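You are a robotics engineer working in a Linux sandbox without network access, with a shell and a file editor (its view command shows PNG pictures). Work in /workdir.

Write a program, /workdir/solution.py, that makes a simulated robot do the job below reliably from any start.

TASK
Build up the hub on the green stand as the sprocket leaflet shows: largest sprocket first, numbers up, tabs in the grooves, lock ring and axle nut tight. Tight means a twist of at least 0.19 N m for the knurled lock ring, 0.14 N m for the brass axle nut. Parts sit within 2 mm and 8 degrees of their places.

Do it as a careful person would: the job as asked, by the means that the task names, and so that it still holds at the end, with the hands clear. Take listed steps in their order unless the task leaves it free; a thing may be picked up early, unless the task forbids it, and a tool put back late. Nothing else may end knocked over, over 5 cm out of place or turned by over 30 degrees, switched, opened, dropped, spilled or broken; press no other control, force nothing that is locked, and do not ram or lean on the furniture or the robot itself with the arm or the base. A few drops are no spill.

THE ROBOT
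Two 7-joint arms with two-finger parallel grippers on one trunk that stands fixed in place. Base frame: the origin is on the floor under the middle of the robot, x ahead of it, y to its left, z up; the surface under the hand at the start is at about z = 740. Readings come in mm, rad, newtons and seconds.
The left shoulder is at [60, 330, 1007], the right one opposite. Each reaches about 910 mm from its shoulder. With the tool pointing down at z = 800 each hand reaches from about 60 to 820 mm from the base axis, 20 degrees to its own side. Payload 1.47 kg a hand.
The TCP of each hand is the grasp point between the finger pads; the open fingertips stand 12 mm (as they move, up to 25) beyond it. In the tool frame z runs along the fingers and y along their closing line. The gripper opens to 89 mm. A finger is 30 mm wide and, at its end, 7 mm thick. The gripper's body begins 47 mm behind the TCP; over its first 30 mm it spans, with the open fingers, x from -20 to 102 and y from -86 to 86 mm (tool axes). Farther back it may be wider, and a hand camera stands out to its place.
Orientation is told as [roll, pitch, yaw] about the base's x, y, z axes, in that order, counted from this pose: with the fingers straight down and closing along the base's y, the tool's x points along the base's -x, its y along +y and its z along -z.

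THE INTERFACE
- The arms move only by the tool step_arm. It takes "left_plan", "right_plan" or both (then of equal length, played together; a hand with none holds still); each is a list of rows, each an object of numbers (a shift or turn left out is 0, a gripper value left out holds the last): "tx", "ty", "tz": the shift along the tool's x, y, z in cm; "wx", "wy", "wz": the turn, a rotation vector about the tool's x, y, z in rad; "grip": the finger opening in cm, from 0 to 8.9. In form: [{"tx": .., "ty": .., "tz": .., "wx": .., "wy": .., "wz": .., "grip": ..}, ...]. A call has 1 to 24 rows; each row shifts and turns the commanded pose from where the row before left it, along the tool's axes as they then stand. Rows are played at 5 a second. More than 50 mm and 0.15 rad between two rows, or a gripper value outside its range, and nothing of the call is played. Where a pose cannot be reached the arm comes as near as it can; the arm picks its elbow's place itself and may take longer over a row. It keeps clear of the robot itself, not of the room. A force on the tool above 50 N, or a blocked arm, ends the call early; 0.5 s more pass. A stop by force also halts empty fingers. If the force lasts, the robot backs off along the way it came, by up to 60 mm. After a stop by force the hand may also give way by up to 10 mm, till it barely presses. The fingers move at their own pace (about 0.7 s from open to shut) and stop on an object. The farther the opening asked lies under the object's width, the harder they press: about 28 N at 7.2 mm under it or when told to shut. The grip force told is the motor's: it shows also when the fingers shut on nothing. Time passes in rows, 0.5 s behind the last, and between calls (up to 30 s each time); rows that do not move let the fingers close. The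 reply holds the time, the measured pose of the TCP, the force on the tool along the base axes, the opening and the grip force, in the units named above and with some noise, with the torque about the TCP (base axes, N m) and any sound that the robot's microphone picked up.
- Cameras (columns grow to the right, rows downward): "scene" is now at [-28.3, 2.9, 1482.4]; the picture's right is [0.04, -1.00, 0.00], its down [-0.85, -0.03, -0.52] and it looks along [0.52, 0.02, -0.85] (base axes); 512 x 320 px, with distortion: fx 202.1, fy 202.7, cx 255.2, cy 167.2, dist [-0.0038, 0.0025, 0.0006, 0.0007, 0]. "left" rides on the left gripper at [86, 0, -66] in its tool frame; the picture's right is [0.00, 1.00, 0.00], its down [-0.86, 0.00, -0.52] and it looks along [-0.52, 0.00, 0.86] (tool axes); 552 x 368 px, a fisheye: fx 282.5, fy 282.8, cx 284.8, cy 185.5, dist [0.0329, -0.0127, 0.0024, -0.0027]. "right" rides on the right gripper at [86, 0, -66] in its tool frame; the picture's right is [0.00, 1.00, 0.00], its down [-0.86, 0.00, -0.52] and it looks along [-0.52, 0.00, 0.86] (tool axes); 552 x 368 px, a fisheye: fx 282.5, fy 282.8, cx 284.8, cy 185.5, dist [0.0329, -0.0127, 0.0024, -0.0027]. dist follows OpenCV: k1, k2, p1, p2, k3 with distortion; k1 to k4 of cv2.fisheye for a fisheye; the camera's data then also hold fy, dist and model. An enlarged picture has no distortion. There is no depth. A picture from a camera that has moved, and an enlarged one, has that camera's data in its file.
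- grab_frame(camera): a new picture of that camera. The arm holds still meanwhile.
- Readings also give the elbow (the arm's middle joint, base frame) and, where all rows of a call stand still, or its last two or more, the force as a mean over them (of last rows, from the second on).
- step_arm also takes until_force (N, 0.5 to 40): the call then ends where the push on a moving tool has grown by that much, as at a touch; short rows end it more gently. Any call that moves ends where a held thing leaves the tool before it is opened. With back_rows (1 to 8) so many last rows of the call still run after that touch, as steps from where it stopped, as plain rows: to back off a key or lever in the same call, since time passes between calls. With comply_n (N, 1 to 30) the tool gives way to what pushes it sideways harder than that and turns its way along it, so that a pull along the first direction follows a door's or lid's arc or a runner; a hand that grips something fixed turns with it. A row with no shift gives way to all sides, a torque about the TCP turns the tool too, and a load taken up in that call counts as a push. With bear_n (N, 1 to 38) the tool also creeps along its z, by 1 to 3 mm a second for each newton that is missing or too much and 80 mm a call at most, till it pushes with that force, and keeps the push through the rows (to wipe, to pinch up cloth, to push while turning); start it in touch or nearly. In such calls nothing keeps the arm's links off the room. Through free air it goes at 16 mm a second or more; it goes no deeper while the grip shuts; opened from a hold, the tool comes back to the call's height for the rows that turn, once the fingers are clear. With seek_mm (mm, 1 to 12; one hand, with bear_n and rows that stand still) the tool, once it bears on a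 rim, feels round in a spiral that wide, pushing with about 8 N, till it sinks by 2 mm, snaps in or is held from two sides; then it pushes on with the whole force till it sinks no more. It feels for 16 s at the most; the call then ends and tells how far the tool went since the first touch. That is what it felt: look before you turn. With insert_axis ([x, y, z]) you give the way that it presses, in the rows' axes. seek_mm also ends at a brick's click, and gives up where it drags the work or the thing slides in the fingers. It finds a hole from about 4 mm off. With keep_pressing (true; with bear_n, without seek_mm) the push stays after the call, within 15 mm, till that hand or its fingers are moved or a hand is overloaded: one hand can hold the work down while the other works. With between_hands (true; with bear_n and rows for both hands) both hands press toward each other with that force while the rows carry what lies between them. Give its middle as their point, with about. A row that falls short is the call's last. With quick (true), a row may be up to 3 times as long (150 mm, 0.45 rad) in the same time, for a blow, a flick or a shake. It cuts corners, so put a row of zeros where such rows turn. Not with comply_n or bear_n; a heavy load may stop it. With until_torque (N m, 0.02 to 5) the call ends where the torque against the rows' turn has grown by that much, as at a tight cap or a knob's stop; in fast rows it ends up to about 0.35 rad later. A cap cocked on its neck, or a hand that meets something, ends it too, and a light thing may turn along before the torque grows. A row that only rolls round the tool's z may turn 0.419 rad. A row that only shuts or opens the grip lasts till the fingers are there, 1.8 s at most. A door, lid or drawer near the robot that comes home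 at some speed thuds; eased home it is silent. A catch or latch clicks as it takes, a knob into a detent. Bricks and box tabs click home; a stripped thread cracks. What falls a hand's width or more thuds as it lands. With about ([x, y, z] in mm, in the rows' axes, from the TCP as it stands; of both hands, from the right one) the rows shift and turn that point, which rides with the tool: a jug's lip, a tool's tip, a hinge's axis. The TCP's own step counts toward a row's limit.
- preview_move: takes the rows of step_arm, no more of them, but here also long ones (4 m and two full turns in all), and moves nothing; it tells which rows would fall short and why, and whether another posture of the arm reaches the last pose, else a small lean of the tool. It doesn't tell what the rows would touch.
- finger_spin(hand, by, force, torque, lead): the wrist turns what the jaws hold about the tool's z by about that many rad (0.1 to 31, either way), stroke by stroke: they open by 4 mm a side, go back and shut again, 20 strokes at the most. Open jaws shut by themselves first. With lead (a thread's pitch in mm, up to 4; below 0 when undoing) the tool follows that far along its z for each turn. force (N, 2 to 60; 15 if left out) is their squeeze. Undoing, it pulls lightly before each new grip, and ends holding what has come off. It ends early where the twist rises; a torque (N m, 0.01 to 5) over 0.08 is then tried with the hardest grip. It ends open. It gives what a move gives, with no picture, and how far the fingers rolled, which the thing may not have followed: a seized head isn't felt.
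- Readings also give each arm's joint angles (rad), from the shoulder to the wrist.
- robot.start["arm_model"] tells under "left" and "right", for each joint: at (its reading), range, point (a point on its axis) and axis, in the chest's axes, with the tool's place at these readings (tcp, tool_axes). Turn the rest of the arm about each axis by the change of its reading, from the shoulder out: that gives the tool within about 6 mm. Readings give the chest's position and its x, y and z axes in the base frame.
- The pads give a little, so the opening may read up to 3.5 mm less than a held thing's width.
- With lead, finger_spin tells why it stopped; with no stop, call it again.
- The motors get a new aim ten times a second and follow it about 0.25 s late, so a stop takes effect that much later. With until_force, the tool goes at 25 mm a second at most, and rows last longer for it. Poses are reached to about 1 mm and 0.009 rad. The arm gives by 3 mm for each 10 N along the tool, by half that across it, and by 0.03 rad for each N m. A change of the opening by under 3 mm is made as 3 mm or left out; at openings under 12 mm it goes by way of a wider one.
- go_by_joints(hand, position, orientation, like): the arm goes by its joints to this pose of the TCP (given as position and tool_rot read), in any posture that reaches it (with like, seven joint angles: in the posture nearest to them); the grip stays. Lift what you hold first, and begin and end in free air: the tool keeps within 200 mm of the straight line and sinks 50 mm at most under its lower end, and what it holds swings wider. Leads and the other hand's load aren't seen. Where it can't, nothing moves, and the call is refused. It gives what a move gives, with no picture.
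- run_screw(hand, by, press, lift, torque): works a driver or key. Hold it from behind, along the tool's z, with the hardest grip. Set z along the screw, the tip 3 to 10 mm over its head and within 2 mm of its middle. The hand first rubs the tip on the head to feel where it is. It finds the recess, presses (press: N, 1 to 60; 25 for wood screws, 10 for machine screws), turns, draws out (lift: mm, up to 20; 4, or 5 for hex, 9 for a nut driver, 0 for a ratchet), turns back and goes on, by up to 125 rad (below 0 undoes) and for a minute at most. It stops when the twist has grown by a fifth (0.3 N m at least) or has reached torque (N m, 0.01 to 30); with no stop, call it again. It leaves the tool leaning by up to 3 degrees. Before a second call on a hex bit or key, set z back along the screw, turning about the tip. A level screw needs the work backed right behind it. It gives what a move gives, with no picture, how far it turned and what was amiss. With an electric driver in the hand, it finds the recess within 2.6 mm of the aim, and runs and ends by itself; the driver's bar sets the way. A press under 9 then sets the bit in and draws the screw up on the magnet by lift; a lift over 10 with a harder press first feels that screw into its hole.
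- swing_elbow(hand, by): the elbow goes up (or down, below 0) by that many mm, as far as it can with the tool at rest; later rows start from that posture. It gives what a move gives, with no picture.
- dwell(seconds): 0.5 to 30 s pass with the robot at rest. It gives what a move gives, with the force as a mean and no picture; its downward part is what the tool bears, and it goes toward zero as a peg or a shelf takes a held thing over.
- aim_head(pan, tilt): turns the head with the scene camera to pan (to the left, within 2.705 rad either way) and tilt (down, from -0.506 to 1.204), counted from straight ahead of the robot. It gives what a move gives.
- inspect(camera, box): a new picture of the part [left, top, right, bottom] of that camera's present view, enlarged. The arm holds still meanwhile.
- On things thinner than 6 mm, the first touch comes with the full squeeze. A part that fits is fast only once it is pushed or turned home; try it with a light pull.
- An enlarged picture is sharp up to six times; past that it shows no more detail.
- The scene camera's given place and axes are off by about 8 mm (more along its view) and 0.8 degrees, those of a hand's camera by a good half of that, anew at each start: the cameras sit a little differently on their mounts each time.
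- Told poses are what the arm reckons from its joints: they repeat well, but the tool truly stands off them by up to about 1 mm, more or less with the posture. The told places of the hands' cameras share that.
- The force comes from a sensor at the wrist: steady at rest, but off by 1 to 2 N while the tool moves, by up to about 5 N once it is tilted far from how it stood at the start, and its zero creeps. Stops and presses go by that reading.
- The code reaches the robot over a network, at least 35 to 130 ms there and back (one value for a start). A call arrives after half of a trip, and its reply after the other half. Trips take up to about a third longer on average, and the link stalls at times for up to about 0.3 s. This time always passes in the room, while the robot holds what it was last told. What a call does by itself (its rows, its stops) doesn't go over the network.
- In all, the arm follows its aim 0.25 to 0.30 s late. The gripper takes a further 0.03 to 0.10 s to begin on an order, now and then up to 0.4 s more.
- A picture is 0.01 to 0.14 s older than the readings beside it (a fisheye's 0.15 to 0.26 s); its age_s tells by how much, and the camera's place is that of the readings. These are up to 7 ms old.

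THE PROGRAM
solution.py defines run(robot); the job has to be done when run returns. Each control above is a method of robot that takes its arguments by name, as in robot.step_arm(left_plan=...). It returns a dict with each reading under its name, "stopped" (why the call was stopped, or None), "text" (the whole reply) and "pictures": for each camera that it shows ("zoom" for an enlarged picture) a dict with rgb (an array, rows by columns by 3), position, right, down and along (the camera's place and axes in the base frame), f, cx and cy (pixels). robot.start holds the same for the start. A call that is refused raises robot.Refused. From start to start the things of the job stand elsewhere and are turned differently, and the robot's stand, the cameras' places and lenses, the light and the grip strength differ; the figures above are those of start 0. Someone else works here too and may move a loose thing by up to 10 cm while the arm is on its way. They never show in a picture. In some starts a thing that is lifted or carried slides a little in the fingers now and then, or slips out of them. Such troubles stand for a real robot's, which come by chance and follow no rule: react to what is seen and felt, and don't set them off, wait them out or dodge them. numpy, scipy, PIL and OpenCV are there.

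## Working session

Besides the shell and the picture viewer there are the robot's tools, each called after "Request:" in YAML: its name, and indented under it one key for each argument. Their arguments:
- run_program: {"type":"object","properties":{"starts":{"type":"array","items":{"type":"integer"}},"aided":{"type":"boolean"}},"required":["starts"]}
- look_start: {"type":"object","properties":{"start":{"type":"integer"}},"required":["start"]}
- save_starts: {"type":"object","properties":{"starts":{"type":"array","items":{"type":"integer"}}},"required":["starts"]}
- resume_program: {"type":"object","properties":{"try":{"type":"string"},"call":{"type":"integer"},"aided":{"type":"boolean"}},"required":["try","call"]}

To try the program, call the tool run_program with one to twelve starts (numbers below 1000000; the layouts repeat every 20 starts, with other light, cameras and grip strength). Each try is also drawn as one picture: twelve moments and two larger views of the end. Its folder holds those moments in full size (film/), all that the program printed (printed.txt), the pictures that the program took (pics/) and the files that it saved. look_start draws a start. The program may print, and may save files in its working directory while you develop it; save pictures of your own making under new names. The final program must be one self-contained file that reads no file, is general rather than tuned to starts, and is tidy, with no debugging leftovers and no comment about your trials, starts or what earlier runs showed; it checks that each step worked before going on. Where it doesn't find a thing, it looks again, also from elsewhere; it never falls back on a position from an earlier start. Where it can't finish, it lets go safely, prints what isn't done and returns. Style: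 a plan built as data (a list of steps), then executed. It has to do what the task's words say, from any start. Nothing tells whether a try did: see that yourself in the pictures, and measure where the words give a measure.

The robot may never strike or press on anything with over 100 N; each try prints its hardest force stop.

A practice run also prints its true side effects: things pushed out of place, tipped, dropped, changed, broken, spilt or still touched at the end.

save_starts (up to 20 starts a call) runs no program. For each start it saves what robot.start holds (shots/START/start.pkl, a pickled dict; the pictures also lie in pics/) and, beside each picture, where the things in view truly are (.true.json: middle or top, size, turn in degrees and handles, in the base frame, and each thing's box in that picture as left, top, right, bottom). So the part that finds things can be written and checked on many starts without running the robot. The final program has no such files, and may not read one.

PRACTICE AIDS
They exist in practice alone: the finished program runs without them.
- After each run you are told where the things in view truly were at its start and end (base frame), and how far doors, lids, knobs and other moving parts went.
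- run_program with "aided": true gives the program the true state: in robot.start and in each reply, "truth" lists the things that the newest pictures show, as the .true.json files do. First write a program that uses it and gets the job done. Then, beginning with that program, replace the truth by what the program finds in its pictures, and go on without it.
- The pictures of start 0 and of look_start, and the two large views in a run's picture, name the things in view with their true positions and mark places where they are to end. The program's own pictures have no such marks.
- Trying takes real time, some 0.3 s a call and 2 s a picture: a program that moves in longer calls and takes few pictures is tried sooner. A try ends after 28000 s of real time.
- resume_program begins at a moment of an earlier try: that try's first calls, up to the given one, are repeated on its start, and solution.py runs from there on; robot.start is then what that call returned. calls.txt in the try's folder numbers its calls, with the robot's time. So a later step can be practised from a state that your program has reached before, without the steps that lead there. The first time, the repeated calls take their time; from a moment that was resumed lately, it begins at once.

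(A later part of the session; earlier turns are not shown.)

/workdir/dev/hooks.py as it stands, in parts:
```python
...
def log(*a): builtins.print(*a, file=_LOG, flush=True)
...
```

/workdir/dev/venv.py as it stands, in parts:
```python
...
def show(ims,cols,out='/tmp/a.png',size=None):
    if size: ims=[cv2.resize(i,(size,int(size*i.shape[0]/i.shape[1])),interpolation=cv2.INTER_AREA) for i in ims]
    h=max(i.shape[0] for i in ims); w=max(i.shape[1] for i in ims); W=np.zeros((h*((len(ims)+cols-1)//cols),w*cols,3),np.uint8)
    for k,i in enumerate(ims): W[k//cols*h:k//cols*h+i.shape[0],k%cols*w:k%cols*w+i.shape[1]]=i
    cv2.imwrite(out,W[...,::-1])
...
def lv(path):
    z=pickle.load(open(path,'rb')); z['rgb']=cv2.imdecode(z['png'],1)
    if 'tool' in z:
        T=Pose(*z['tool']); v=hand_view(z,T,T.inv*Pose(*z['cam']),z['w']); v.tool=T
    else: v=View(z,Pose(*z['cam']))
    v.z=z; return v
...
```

```bash
cd /workdir; cat > dev/sum.sh <<'E'
for d in "$@"; do echo "## $d"; grep '\*' $d/log.txt | grep -E '=====|hub \[[ -]*[0-9]\.|rim|peck|down|seat|TROUBLE|spun|thread' | cut -c6-140 | sed -E 's/  +/ /g; s/\[ /[/g; s/ \]/]/g; s/seat [a-z0-9 -]*\[/seat [/; s/True/T/; s/False/F/; s/-tooth sprocket/T/; s/peck \[[^]]*\]/p/; s/([0-9]\.[0-9])[0-9]+([] ])/\1\2/g; s/^down \[[^ ]* [^ ]* ([^]]*)\]/d \1/; s/^(hub \[[^ ]* [^ ]*) [^]]*\]/\1]/' | awk '/=====/{printf "\n%s %s: ",$2,$3; next} {printf "%s|",$0}'; echo; done
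E
sh dev/sum.sh runs/031_start3 runs/031_start5 | cut -c1-420; sh dev/sum.sh runs/031_start0 runs/031_start1 | cut -c1-400
```

```text
## runs/031_start3

0 spoke: hub [-0.3 0.2] 0.84|p F [-0.2 -0.2 -3.9]|d -32.8 -37.2 4.52|seat [0.1 -0.4 -0.0] 0.0 -0.1 0.88|
1 28T: hub [-0.1 0.1] 0.86|p F [-0.0 -0.1 -4.1]|d -30.6 -35.2 4.48|seat [0.3 -0.6 -0.3] 0.5 -0.2 0.87|
2 spacer: hub [0.0 0.6] 0.65|p F [0.1 0.1 -4.2]|d -31.9 -33.2 1.31|seat [0.3 -0.1 -0.1] 0.8 -0.0 0.82|
3 24T: TROUBLE the right arm did not get there: stopped in row 4 (right hand): the held thing left the tool; the commanded pose is now the mea|hub [-0.1 0.2] 0.84|p F [0.2 0.2 -3.6]|d -26.3 -30.3 4.41|seat [0.2 -0.0 -0.2] 0.5 -0.1 0.74|
4 spacer: hub [0.0 0.3] 0.66|p F [0.0 0.0 -3.7]|d -26.5 -28.3 1.44|seat [0.0 -0.5 0.1] 1.0 0.0 0.83|
5 21T: hub [0.6 0.6] 0.76|p T [0.2 -0.1 1.0]|p F [-0.3 0.0 -3.8]|d -20.0 -25.5 2.97|d -20.0 -25.5 2.97|d -20.0 -25.5 2.97|d -20.0 -25.5 2.97|seat [-0.4 -0.0 0.1] 0.1 0.5 0.75|
6 spacer: hub [0.2 0.5] 0.65|p T [-0.0 0.0 -0.9]|p F [0.1 -0.5 -4.1]|d -21.4 -23.5 1.56|seat [0.0 -0.5 0.0] 0.3 -0.0 0.84|
7 19T: hub [0.3 -0.1] 0.69|p F [-0.0 -0.3 -3.6]|d -18.0 -20.6 3.09|seat [-0.3 -0.1 0.1] 0.0 0.0 0.83|
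8 spacer: hub [0.1 -0.2] 0.7|p T [0.3 0.0 -0.6]|p F [-0.0 -0.0 -4.0]|d -16.2 -18.6 2.04|seat [0.2 0.1 -0.0] 0.1 -0.0 0.88|
9 17T: hub [0.3 0.5] 0.73|p F [-0.0 0.0 -4.4]|d -13.2 -15.8 3.17|seat [-0.1 -0.3 0.3] 0.2 0.0 0.73|
10 spacer: hub [0.2 -0.1] 0.74|p T [-0.1 0.6 -3.7]|d -11.5 -13.8 2.27|seat [0.1 0.2 -0.1] 0.1 -0.0 0.88|
11 15T: hub [0.5 0.2] 0.71|p T [0.1 -0.6 0.8]|p T [-0. -0.5 0.6]|p T [0. 0.4 0.6]|p T [-0.3 0.3 -0.0]|p T [-0.8 -0.1 0.6]|p F [-0.4 -0.2 -4.5]|d -7.9 -10.9 3.27|seat [-0.1 -0.3 0.2] 0.0 -0.5 0.8|
12 spacer: hub [0.0 -0.4] 0.73|p F [0.1 0.2 -3.9]|d -7.4 -8.9 1.33|seat [0.2 0.5 -0.0] 0.1 -0.0 0.86|
13 13T: hub [0.6 -0.0] 0.72|p F [-0.2 -0.1 -3.9]|seat [-0.1 -0.0 0.4] 0.1 -0.3 0.79|
14 spacer: hub [0.3 0.0] 0.7|p T [0.0 0.2 -0.]|p T [-0.4 0.1 -2.1]|p T [-0.7 0.1 -2.3]|seat [-0.3 -0.0 -0.2] 0.2 -0.0 0.81|
15 12T: hub [-0.1 -0.4] 0.66|rim [0.2 -0.2 1.1]|p T [0.0 0.3 0.2]|p T [-0.0 -0.6 0.9]|p T [-0.9 -0.4 2.3]|p T [0.2 0.5 0.2]|p T [1.1 0.3 1.1]|p T [0.1 0.3 0.9]|p T [0.0 -0.4 1.1]|p T [1.0 -0.2 1.4]|p T [0.0 1.4 1.0]|p T [-0.3 0.6 0.2]|p T [-0.1 0.7 0.1]|p T [0.3 0.7 0.3]|TROUBLE the 12T does not go onto the hub|hub [-0.1 -0.3] 0.66|rim [-0.5 -0.1 1.4]|p T [0.2 -0.1 0.0]|p T [-0.7 0.1 1.1]|p T [1.0 0.0 1.3]|p T [0.9 -
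16 lock: hub [-0.1 -0.0] 0.67|p T [0. 0.0 4.4]|thread [0. 0.0 4.4] 0.75|spun 2.8 [0.5 0.8 2.3] the twist at the wrist rose to the torque asked for|seat [0.0 0.2 0.5] 0.0 0.0 0.71|
17 sleeve: hub [0.0 0.0] 0.7|p F [-0.3 -0.0 31.2]|d 10.2 10.8 -4.31|seat [-0.2 -0.0 -1.7] 0.6 0.0 0.7|
18 axle: hub [-0.1 -0.3] 0.72|p T [0.3 -0.0 35.4]|p F [0.0 -0.1 32.2]|thread [0.0 0.1 28.8] 23.8|spun 3.0 [0.0 0.6 26.0] None|spun 5.8 [0.3 0.2 24.1] the twist at the wrist rose to the torque asked for|seat [0.0 0.4 -0.4] 0.8 56.1 0.88|
## runs/031_start5

0 spoke: hub [-0.0 0.4] 0.79|p T [-0.2 -0.0 -0.7]|p T [0.0 -0.2 -0.9]|p T [0.4 -0.0 -1.3]|p F [0.2 0.4 -5.0]|d -33.5 -37.2 4.72|seat [0.4 -0.0 -0.4] 0.1 -0.2 0.89|
1 28T: hub [0.2 0.6] 0.84|p F [-0.0 -0.0 -3.7]|d -30.9 -35.2 4.5|seat [0.0 -0.4 -0.6] 0.9 0.0 0.84|
2 spacer: hub [0.2 1.0] 0.7|p F [0.3 0.1 -4.0]|d -32.1 -33.2 1.29|seat [0.1 -0.1 -0.6] 0.5 -0.0 0.81|
3 24T: hub [0.4 0.4] 0.83|p T [0.2 -0.1 0.0]|p F [-0.8 0.2 -3.8]|d -25.7 -30.3 5.26|seat [-0.3 0.1 -0.0] 0.6 0.1 0.68|
4 spacer: hub [0.1 0.9] 0.7|p F [-0. 0.4 -4.3]|d -25.6 -28.3 2.55|seat [0.3 -0.0 -0.4] 0.2 -0.0 0.82|
5 21T: hub [0.3 1.3] 0.74|p F [-0.1 -0.1 -4.2]|d -19.8 -25.5 3.37|d -19.8 -25.5 3.37|d -19.8 -25.5 3.37|d -19.8 -25.5 3.37|seat [0.0 -0.0 0.0] 0.2 -0.2 0.72|
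6 spacer: hub [0.2 0.7] 0.7|p T [-0.1 -0.3 -0.9]|p F [-0.1 0.6 -4.5]|d -21.9 -23.5 1.69|seat [-0.0 0.5 -0.6] 0.4 0.0 0.79|
7 19T: hub [-0.2 -0.3] 0.69|p F [-0.0 -0.0 -4.8]|d -18.4 -20.6 3.23|seat [0.1 0.2 0.2] 0.1 0.0 0.85|
8 spacer: hub [0.1 -0.1] 0.7|p F [0.0 0.0 -4.4]|d -16.6 -18.6 1.49|seat [0.2 0.4 0.1] 0.2 -0.0 0.8|
9 17T: hub [0.0 0.9] 0.76|p F [-0.0 0.1 -4.]|d -11.4 -15.8 4.6|seat [0.1 -0.0 -0.2] 0.3 0.2 0.72|
10 spacer: hub [0.2 -0.1] 0.69|p T [0.2 -0.1 -0.8]|p F [-0.3 0.0 -4.2]|d -10.9 -13.8 2.47|seat [-0. 0.4 0.2] 0.2 -0.0 0.82|
11 15T: hub [-0.3 -0.1] 0.77|p F [-0.0 0.0 -4.8]|d -8.1 -10.9 3.37|seat [0.3 0.2 0.2] 0.0 0.5 0.83|
12 spacer: hub [0.2 -0.1] 0.69|p F [0.2 -0.2 -5.0]|d -7.0 -8.9 1.81|seat [0.6 0.2 -0.0] 0.1 -0.0 0.78|
13 13T: hub [1.0 -0.1] 0.69|p T [0.3 0.1 1.0]|p T [0.2 0.2 1.0]|p T [-0.9 -0.4 1.1]|p T [-0.2 0.2 1.1]|p T [-0.2 -0.7 1.1]|p T [-0.2 -0.6 1.2]|p T [-0.1 0.3 0.9]|p T [-0.2 -0.2 1.1]|p T [0.5 -0.3 1.1]|p T [0.6 -0.1 1.1]|p T [-0.2 -0.0 0.9]|p T [-0.0 0.1 1.2]|TROUBLE the 13T does not go onto the hub|hub [1.0 -0.4] 0.69|p T [0.1 0.0 1.0]|p T [-0.3 0.0 0.5]|p T [0.0 -0.9 1.1]|p T [-0.8 0.0 1.1]|p T [-0.3 -0.0 -2.4]|seat
14 spacer: hub [0.2 -0.2] 0.67|p T [0.4 0.3 -2.9]|seat [0.3 0.4 -0.0] 0.2 0.0 0.8|
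15 12T: hub [0.0 -0.5] 0.68|rim [-0. 0.2 1.2]|p T [0.0 0.2 -0.5]|seat [-0.1 0.3 0.2] 0.1 -0.2 0.84|
16 lock: hub [0.4 -0.4] 0.69|p F [0.3 -0.1 6.0]|thread [0.3 0.0 4.5] 0.75|spun 2.9 [-0.0 0.4 0.8] the twist at the wrist rose to the torque asked for|seat [-0.5 0.2 0.6] 0.0 -0.0 0.7|
17 sleeve: hub [0.1 0.5] 0.67|p T [0.0 -0.7 36.]|p T [0.1 0.1 36.9]|p T [-0.1 -1.1 35.7]|p T [-0.6 -1.2 35.8]|p T [-0.3 -0.5 36.1]|p F [0.0 -1.7 31.5]|d 11.1 10.8 -4.29|seat [0.2 0.4 -1.1] 2.0 -0.0 0.75|
18 axle: hub [0.4 -0.2] 0.75|p F [-0.2 -0.2 31.6]|thread [-0.2 0.0 29.0] 23.8|spun 3.0 [-0.5 0.9 26.0] None|spun 6.0 [0.1 0.5 23.0] None|spun 6.0 [0.5 0.6 23.1] the twist at the wrist rose to the torque asked for|seat [-0.5 0.5 -0.6] 0.7 54.6 0.89|
## runs/031_start0

0 spoke: hub [-0.1 0.4] 0.79|p F [0.1 -0.3 -4.3]|d -33.3 -37.2 4.57|seat [-0.0 0.0 -0.0] 0.2 -0.5 0.87|
1 28T: hub [0.2 0.2] 0.85|p T [-0.4 -0.0 -3.1]|d -30.4 -35.2 4.66|seat [-0. -0.4 -0.1] 0.8 -0.3 0.77|
2 spacer: hub [-0.2 -0.0] 0.65|p F [0.2 0.2 -4.9]|d -31.9 -33.2 1.44|seat [0.1 -0.0 0.0] 0.1 0.0 0.85|
3 24T: hub [0.2 -0.3] 0.81|p F [-0.1 0.1 -4.2]|d -26.3 -30.3 4.2|seat [-0.3 0.3 -0.5] 0.9 0.4 0.69|
4 spacer: hub [-0.3 0.0] 0.63|p F [0.1 0.0 -4.1]|d -25.8 -28.3 2.34|seat [0.0 -0.7 0.4] 0.3 0.0 0.85|
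5 21T: hub [0.1 0.1] 0.75|p F [-0.3 -0.1 -4.5]|d -19.2 -25.5 3.95|d -19.2 -25.5 3.95|d -19.2 -25.5 3.95|d -19.2 -25.5 3.95|seat [-0.2 -0.0 -0.2] 0.2 0.2 0.75|
6 spacer: hub [-0.1 0.2] 0.7|p F [-0.1 0.0 -4.5]|d -22.9 -23.5 0.6|seat [-0.4 -0.3 0.3] 0.2 -0.0 0.83|
7 19T: hub [-0.2 -0.6] 0.6|p F [-0.1 0.0 -4.1]|d -17.3 -20.6 4.09|seat [0.0 0.4 0.2] 0.4 0.1 0.8|
8 spacer: hub [-0.0 -0.5] 0.69|p F [-0.0 -0.3 -3.7]|d -16.7 -18.6 2.17|seat [0.5 0.5 -0.1] 0.1 0.0 0.79|
9 17T: hub [0.2 0.3] 0.79|p F [-0.2 0.1 -3.5]|d -10.8 -15.8 5.27|seat [-0.3 -0.0 0.0] 0.2 0.0 0.69|
10 spacer: hub [-0.0 -0.7] 0.68|p F [-0.1 0.0 -4.3]|d -11.9 -13.8 2.15|seat [-0.0 1.1 -0.1] 0.1 -0.0 0.78|
11 15T: hub [-0.1 -0.4] 0.64|p F [-0.0 0.1 -3.8]|d -7.6 -10.9 4.03|seat [0.1 0.3 0.4] 0.4 -0.8 0.76|
12 spacer: hub [-0.1 -0.6] 0.69|p F [0.0 0.2 -3.8]|d -7.7 -8.9 1.46|seat [0.2 0.4 -0.1] 0.0 -0.0 0.77|
13 13T: hub [0.3 -0.6] 0.62|p F [-0.3 0.1 -4.2]|seat [-0.5 0.1 0.2] 0.4 -0.4 0.82|
14 spacer: hub [-0.1 -0.4] 0.69|p T [-0.0 0.2 -2.0]|p T [0.1 -0.1 -1.6]|p T [-0.1 -0.2 -1.7]|p T [-0.3 0.8 -0.5]|p T [-0.3 -0.1 -2.0]|p T [-1.0 -0.8 0.2]|p T [0.2 0.3 -1.9]|p T [0.4 0. -0.6]|p T [-0.3 0.2 -1.8]|p T [-0.2 0.1 -1.6]|p T [0.3 0.1 -1.6]|p T [0.3 0.4 -1.5]|TROUBLE the spacer ring does not go onto the hub|hub [0.1 -0.5] 0.7|p T [-0.2 0.4 -1.7]|p T [0.3 0.2 -1.1]|p T [-0.0 0.0 -1.8]|p T 
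## runs/031_start1

0 spoke: hub [-0.6 0.8] 0.82|p F [-0.1 -0.0 -4.8]|d -33.0 -37.2 4.37|seat [-0.1 -0.0 0.1] 0.3 0.0 0.88|
1 28T: hub [-0.3 0.4] 0.84|p T [0.7 -0.3 0.9]|p T [0.1 -0.5 0.3]|p F [-0.4 -0.0 -3.9]|d -30.5 -35.2 4.34|seat [-0.0 -0.1 -0.3] 0.4 -1.4 0.85|
2 spacer: hub [0.1 -0.1] 0.69|p T [0.5 0.2 -2.7]|d -11.4 -33.2 1.65|d -19.3 -33.2 1.65|d -31.7 -33.2 1.65|seat [0.1 0.2 -0.4] 0.1 0.0 0.82|
3 24T: hub [0.3 0.0] 0.81|p T [0. -0.3 -1.1]|p T [0.1 0.5 0.0]|p T [-0.0 -0.2 -3.4]|d -26.2 -30.3 4.28|seat [-0.0 -0.0 -0.1] 0.5 -0.2 0.67|
4 spacer: hub [-0.8 0.5] 0.68|p F [-0.3 -0.0 -4.5]|d -26.8 -28.3 0.93|seat [0.2 0.0 0.4] 0.3 0.0 0.89|
5 21T: hub [-0.4 0.8] 0.77|p F [0.0 0.0 -3.9]|d -19.9 -25.5 2.88|d -19.9 -25.5 2.88|d -19.9 -25.5 2.88|d -19.9 -25.5 2.88|seat [0.0 -0.1 0.0] 0.2 -0.0 0.82|
6 spacer: hub [-0.6 0.7] 0.68|p F [0.0 -0.3 -3.4]|d -21.8 -23.5 1.17|seat [0.0 -0.5 0.5] 0.5 -0.0 0.86|
7 19T: hub [0.3 -0.0] 0.6|p F [-0.6 -0.3 -4.8]|d -18.5 -20.6 2.58|seat [-0.6 -0.1 -0.0] 0.2 0.2 0.78|
8 spacer: hub [0.1 -0.5] 0.68|p T [0.2 -0.0 -0.1]|p F [-0.1 0.4 -3.9]|d -17.5 -18.6 1.03|seat [-0.4 0.6 -0.1] 0.2 -0.0 0.78|
9 17T: hub [-0.6 1.] 0.79|p T [-0.4 -0.1 0.6]|p T [0.3 0.2 1.1]|p T [0.3 -0.7 0.9]|p T [-0.3 -0.6 0.8]|p T [-0.3 -0.0 -1.7]|p T [-0.5 0.6 1.1]|p T [-0.1 0.5 1.2]|p T [-0.3 -0.2 -1.4]|p T [-0.9 -0.2 1.0]|p F [-0.3 -0.0 -3.9]|d -12.2 -15.8 4.13|seat [-0.2 0.0 0.2] 0.1 -0.3 0.74|
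10 spacer: hub [0.0 -0.1] 0.66|p T [0.4 0.2 -4.7]|d -11.6 -13.8 1.86|seat [0.1 0.6 -0.2] 0.0 -0.0 0.75|
11 15T: hub [0.4 -0.1] 0.62|p T [0.1 -0.0 -0.5]|p F [-0.1 0.6 -3.7]|d -7.5 -10.9 3.91|seat [-0.5 0.4 -0.0] 0.2 -0.4 0.8|
12 spacer: hub [0.0 -0.4] 0.67|p F [0.0 0.5 -5.]|seat [0.3 0.8 0.3] 0.1 0.0 0.73|
13 13T: hub [-0.2 0.6] 0.77|p T [0.2 -0.0 1.2]|p F [0.0 0.0 -3.5]|seat [-0.7 -0.0 0.2] 0.1 0.2 0.73|
14 spacer: hub [0.1 -0.4] 0.68|p T [0.1 0.5 -1.5]|p T [-0.0 0.3 -0.2]|p T [0.7 0.5 0.2]|p T [0.0 0.4 -1.2]|p T [0.0 0.7 -1.3]|p T [-0.2 0.8 -1.4]|p T [-0.3 1.0 -0.2]|p T [-0.4 0.3 0.3]|p T [0.6 0.4 -0.0]|p T [-0.3 1.1 -1.5]|p T [-0.2 0.9 -1.4]|p T [0.0 1.1 -1.4]|TROUBLE the spacer ring does not go onto the hub|hub [0.2 -0.2] 0.68|p T [-0.0 0.2 -1.4]|p T [-0.2 -0.0 0.0]|p T [0.3 0.5 -0.1]|p T [-0.3
```

```bash
cd /workdir && awk '/===== 13/{f=1} /===== 14/{f=0} f' runs/031_start5/log.txt | grep -E 'STOP|held|hub|seat|again' | sed -E 's/ +/ /g; s/\{[^}]*\}//; s/ T\[.*//; s/t=[0-9.]+ step//' | cut -c1-110; awk '/===== 15/{f=1} /===== 16/{f=0} f' runs/031_start3/log.txt | grep '\*' | tail -14 | sed -E 's/ +/ /g'; awk '/===== 3/{f=1} /===== 4/{f=0} f' runs/031_start3/log.txt | grep -vE 'spacer|lock ring|nut|1[0-9]-tooth|21-tooth|sleeve' | sed -E 's/ +/ /g; s/ T\[[^]]*\]//' | cut -c1-170 | head -32; cat > /tmp/q.py <<'E'
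exec(open('dev/venv.py').read())
ims=[lv(sorted(glob.glob(f'runs/031_start{s}/v*.pkl'))[-1]).rgb for s in (3,5)]
show(ims,2,size=640)
E
python3 /tmp/q.py
```

```text
 * again [312.74 -90.29 763.39] 0.0 0.0 0.85 0.9
 * held [0.36 0.35 0.13] [-0.58 0.1 0.03] 0.92
 * hub [ 1.04 -0.12 -0. ] 0.69
#345  r n=24  p[435.9, -90.6, 893.7] r[-0.017, 0.002, -0.698] F[-0.2, 0.2, 0.8]
#347  r n=16  p[435.8, -90.5, 893.7] r[-0.017, 0.002, -0.698] F[-0.4, 0.3, 0.9]
#349  r n=16  p[434.6, -91.2, 893.8] r[-0.016, 0.002, -0.698] F[-0.2, 0.3, 1.1]
 * held [ 0.05 0. -0.13] [-0.09 0.26 -0.05] 0.9
#352  r n=17  p[435.2, -90.5, 893.7] r[-0.014, -0.005, -0.698] F[-0.5, 0.4, 0.7]
#354  r n=17  p[435.2, -91.5, 893.7] r[-0.012, -0.005, -0.698] F[-0.1, 0.7, 0.8]
#356  r n=17  p[435.2, -91.4, 893.8] r[-0.012, -0.005, -0.698] F[0.0, 0.6, 0.8]
#358  r n=17  p[435.3, -90.4, 893.5] r[-0.012, -0.005, -0.698] F[-0.4, 0.2, 0.5]
 * held [ 0.04 -0.01 -0.06] [0. 0.11 0. ] 0.89
#361  r n=16  p[435.2, -91.0, 893.6] r[-0.012, -0.005, -0.698] F[-0.5, 0.4, 1.2]
#363  r n=17  p[436.0, -91.1, 893.6] r[-0.014, -0.005, -0.698] F[-0.3, 0.5, 1.2]
#365  r n=17  p[436.1, -90.9, 893.6] r[-0.014, -0.005, -0.698] F[-0.3, 0.3, 1.0]
#367  r n=17  p[435.2, -90.8, 893.4] r[-0.012, -0.005, -0.698] F[-0.5, 0.3, 0.9]
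 * held [-0.01 -0. -0.03] [-0.03 0.38 -0.04] 0.88
#370  r n=17  p[435.3, -90.4, 893.7] r[-0.016, -0.017, -0.698] F[-0.9, 0.2, 0.9]
 * TROUBLE the 13-tooth sprocket does not go onto the hub
 * held [-0.08 0.01 0.1 ] [0.05 0.04 0.04] 0.92
 * hub [ 1.06 -0.41 -0. ] 0.69
#378  r n=24  p[435.4, -90.9, 893.6] r[-0.009, -0.012, -0.696] F[-0.5, 0.3, 0.9]
#380  r n=16  p[434.9, -90.9, 893.1] r[-0.009, -0.012, -0.696] F[-0.8, 0.6, 0.5]
#382  r n=18  p[435.3, -91.8, 893.7] r[-0.016, -0.017, -0.696] F[-0.2, 0.4, 0.9]
 * held [ 0.04 -0.01 -0.12] [-0.11 0.25 -0.06] 0.87
#385  r n=17  p[434.5, -90.8, 893.6] r[-0.016, -0.017, -0.696] F[-0.2, 0.8, 1.0]
#387  r n=17  p[435.0, -90.9, 890.0] r[-0.016, -0.017, -0.696] F[-0.6, 1.2, 0.7]
 * seat 13-tooth sprocket [-0.38 0.24 0.49] 0.08 -0.18 0.83
 * held [ 0.01 0.01 -0.02] [ 0.02 0.07 -0. ] 0.81
 * peck [0.1 0.8] True [0.33 0.75 0.34]
 * TROUBLE the 12-tooth sprocket does not go onto the hub
 * held [-0.06 -0.02 0.09] [-0.08 -0.03 -0.04] 0.91
 * hub [-0.15 -0.32 0. ] 0.66
 * rim [-0.57 -0.13 1.45]
 * peck [0 0] True [ 0.29 -0.14 0.05]
 * peck [-0.3 0.1] True [-0.71 0.16 1.15]
 * peck [0.7 0.2] True [1.09 0.06 1.35]
 * held [ 0. 0.01 -0.07] [0.1 0.08 0.09] 0.84
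 * peck [ 0.1 -0.5] True [ 0.9 -0.23 1.03]
 * peck [ 0. -0.4] True [ 0. -0.73 2.13]
 * peck [0.2 0.4] True [-0.2 0.37 -0.07]
 * seat 12-tooth sprocket [-0.03 0.57 0.36] 0.11 0.0 0.84
 * ===== 3 24-tooth sprocket
#95 t=193.4 step l n=18 p[279.3, 479.6, 1019.3] r[0.002, 0.0, 1.573] F[-0.1, 0.2, 0.2] w=47.2 gf=0.0 q7=-1.831 
#96 t=197.5 step r n=16 p[581.4, -350.5, 846.2] r[-0.002, 0.785, -1.047] F[0.6, 0.0, 0.3] w=72.9 gf=0.0 q7=-2.73 
 * look 24-tooth sprocket [ 575.26 -339.76 762.75] 0.0 0.0 0.9
 * grasp right -1.04 0.0 [-10.05 0. 18.06] 12
#98 t=200.0 step r n=4 p[577.4, -344.9, 846.7] r[0.003, 0.792, -1.045] F[0.4, 0.2, 0.2] w=52.8 gf=0.0 q7=-2.735 
#99 t=201.3 step r n=3 p[577.9, -345.0, 806.9] r[-0.002, 0.794, -1.049] F[0.5, 0.3, 0.1] w=52.8 gf=0.0 q7=-2.761 
 * again [ 575.28 -339.76 762.81] 0.0 0.0 0.88 0.86
#101 t=202.9 step r n=3 p[578.1, -345.0, 796.3] r[-0.009, 0.785, -1.052] F[0.1, 0.3, 0.3] w=52.8 gf=0.1 q7=-2.766 
#102 t=204.9 step r n=7 {'until_force': 3} p[577.9, -344.2, 783.0] r[-0.009, 0.785, -1.052] F[0.3, 0.1, 0.3] w=52.8 gf=0.0 q7=-2.782 
#103 t=206.4 step r n=3 p[577.9, -344.2, 783.0] r[0.002, 0.78, -1.045] F[0.5, 0.1, 0.4] w=46.5 gf=27.6 q7=-2.789 
#104 t=208.1 step r n=5 {'until_force': 12} p[577.7, -345.0, 792.8] r[0.002, 0.78, -1.045] F[0.6, 0.0, -0.7] w=46.5 gf=27.5 q7=-2.782 
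#105 t=209.5 step r n=4 p[578.3, -344.7, 848.0] r[0.0, 0.784, -1.047] F[0.5, 0.0, 0.2] w=38.9 gf=0.1 q7=-2.724 STOP 4 (right): the held thing left the tool; the commanded
 * TROUBLE the right arm did not get there: stopped in row 4 (right hand): the held thing left the tool; the commanded pose is now the measured one
#106 t=211.0 step r n=3 p[578.1, -344.6, 848.3] r[0.0, 0.784, -1.047] F[0.1, 0.1, 0.3] w=46.9 gf=0.1 q7=-2.723 
#107 t=212.7 step r n=5 p[578.5, -344.9, 893.1] r[0.0, 0.784, -1.047] F[0.3, 0.0, 0.3] w=46.9 gf=0.0 q7=-2.67 
#108 t=216.3 step r n=15 p[279.6, -480.4, 1020.4] r[0.0, -0.002, -1.573] F[-0.5, -0.9, -0.2] w=46.9 gf=0.0 q7=-1.724 
#115 t=221.9 step r n=18 p[544.6, -43.2, 955.0] r[-0.002, 0.248, 3.063] F[-0.5, -0.4, -0.5] w=88.8 gf=0.1 q7=0.827 
 * hub [485.05 -39.25 874.82] -0.0 head error [ 9.99 -0.07 -0. ] [(array([485.05, -39.25, 874.82]), -0.0), (array([485.01, -39.93, 874.78]), 0.0)]
 * 24-tooth sprocket 0.26[ 84. -302.]
#117 t=232.5 step r n=24 p[571.6, -346.3, 847.7] r[0.004, 0.787, -1.05] F[0.2, 0.0, 0.5] w=72.9 gf=0.0 q7=-2.543 
#118 t=233.6 step r n=2 p[571.2, -345.8, 847.1] r[0.002, 0.785, -1.042] F[0.5, -0.3, 0.3] w=72.9 gf=0.0 q7=-2.546 
 * look 24-tooth sprocket [ 568.79 -336.82 763.35] 0.01 0.21 0.83
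 * grasp right -1.03 0.0 [-10.05 0. 18.06] 12
#120 t=236.2 step r n=5 p[567.6, -339.3, 848.7] r[0.138, 0.606, -0.953] F[0.6, -0.4, 0.2] w=52.8 gf=0.0 q7=-2.632 
#121 t=237.5 step r n=3 p[567.3, -340.1, 808.3] r[0.138, 0.606, -0.953] F[0.0, -0.3, 0.2] w=52.8 gf=0.1 q7=-2.67 
 * again [ 568.99 -336.76 763.65] 0.01 0.23 0.81 0.82
#123 t=239.1 step r n=3 p[567.4, -340.0, 798.3] r[0.152, 0.583, -0.944] F[0.4, -0.4, 0.3] w=52.8 gf=0.0 q7=-2.691 
#124 t=241.4 step r n=8 {'until_force': 3} p[567.6, -339.5, 784.3] r[0.153, 0.585, -0.944] F[0.5, -0.2, 0.2] w=52.8 gf=0.1 q7=-2.704 
#125 t=243.4 step r n=3 p[567.6, -339.2, 784.5] r[0.157, 0.587, -0.941] F[0.5, -0.5, 0.6] w=46.5 gf=27.6 q7=-2.707 
#126 t=245.1 step r n=5 {'until_force': 12} p[567.8, -339.6, 794.5] r[0.157, 0.587, -0.941] F[0.3, -0.2, -1.0] w=46.5 gf=27.7 q7=-2.697 
#127 t=246.6 step r n=4 p[567.6, -339.6, 849.5] r[0.157, 0.587, -0.941] F[0.3, -0.1, -0.4] w=46.5 gf=27.8 q7=-2.641 
```

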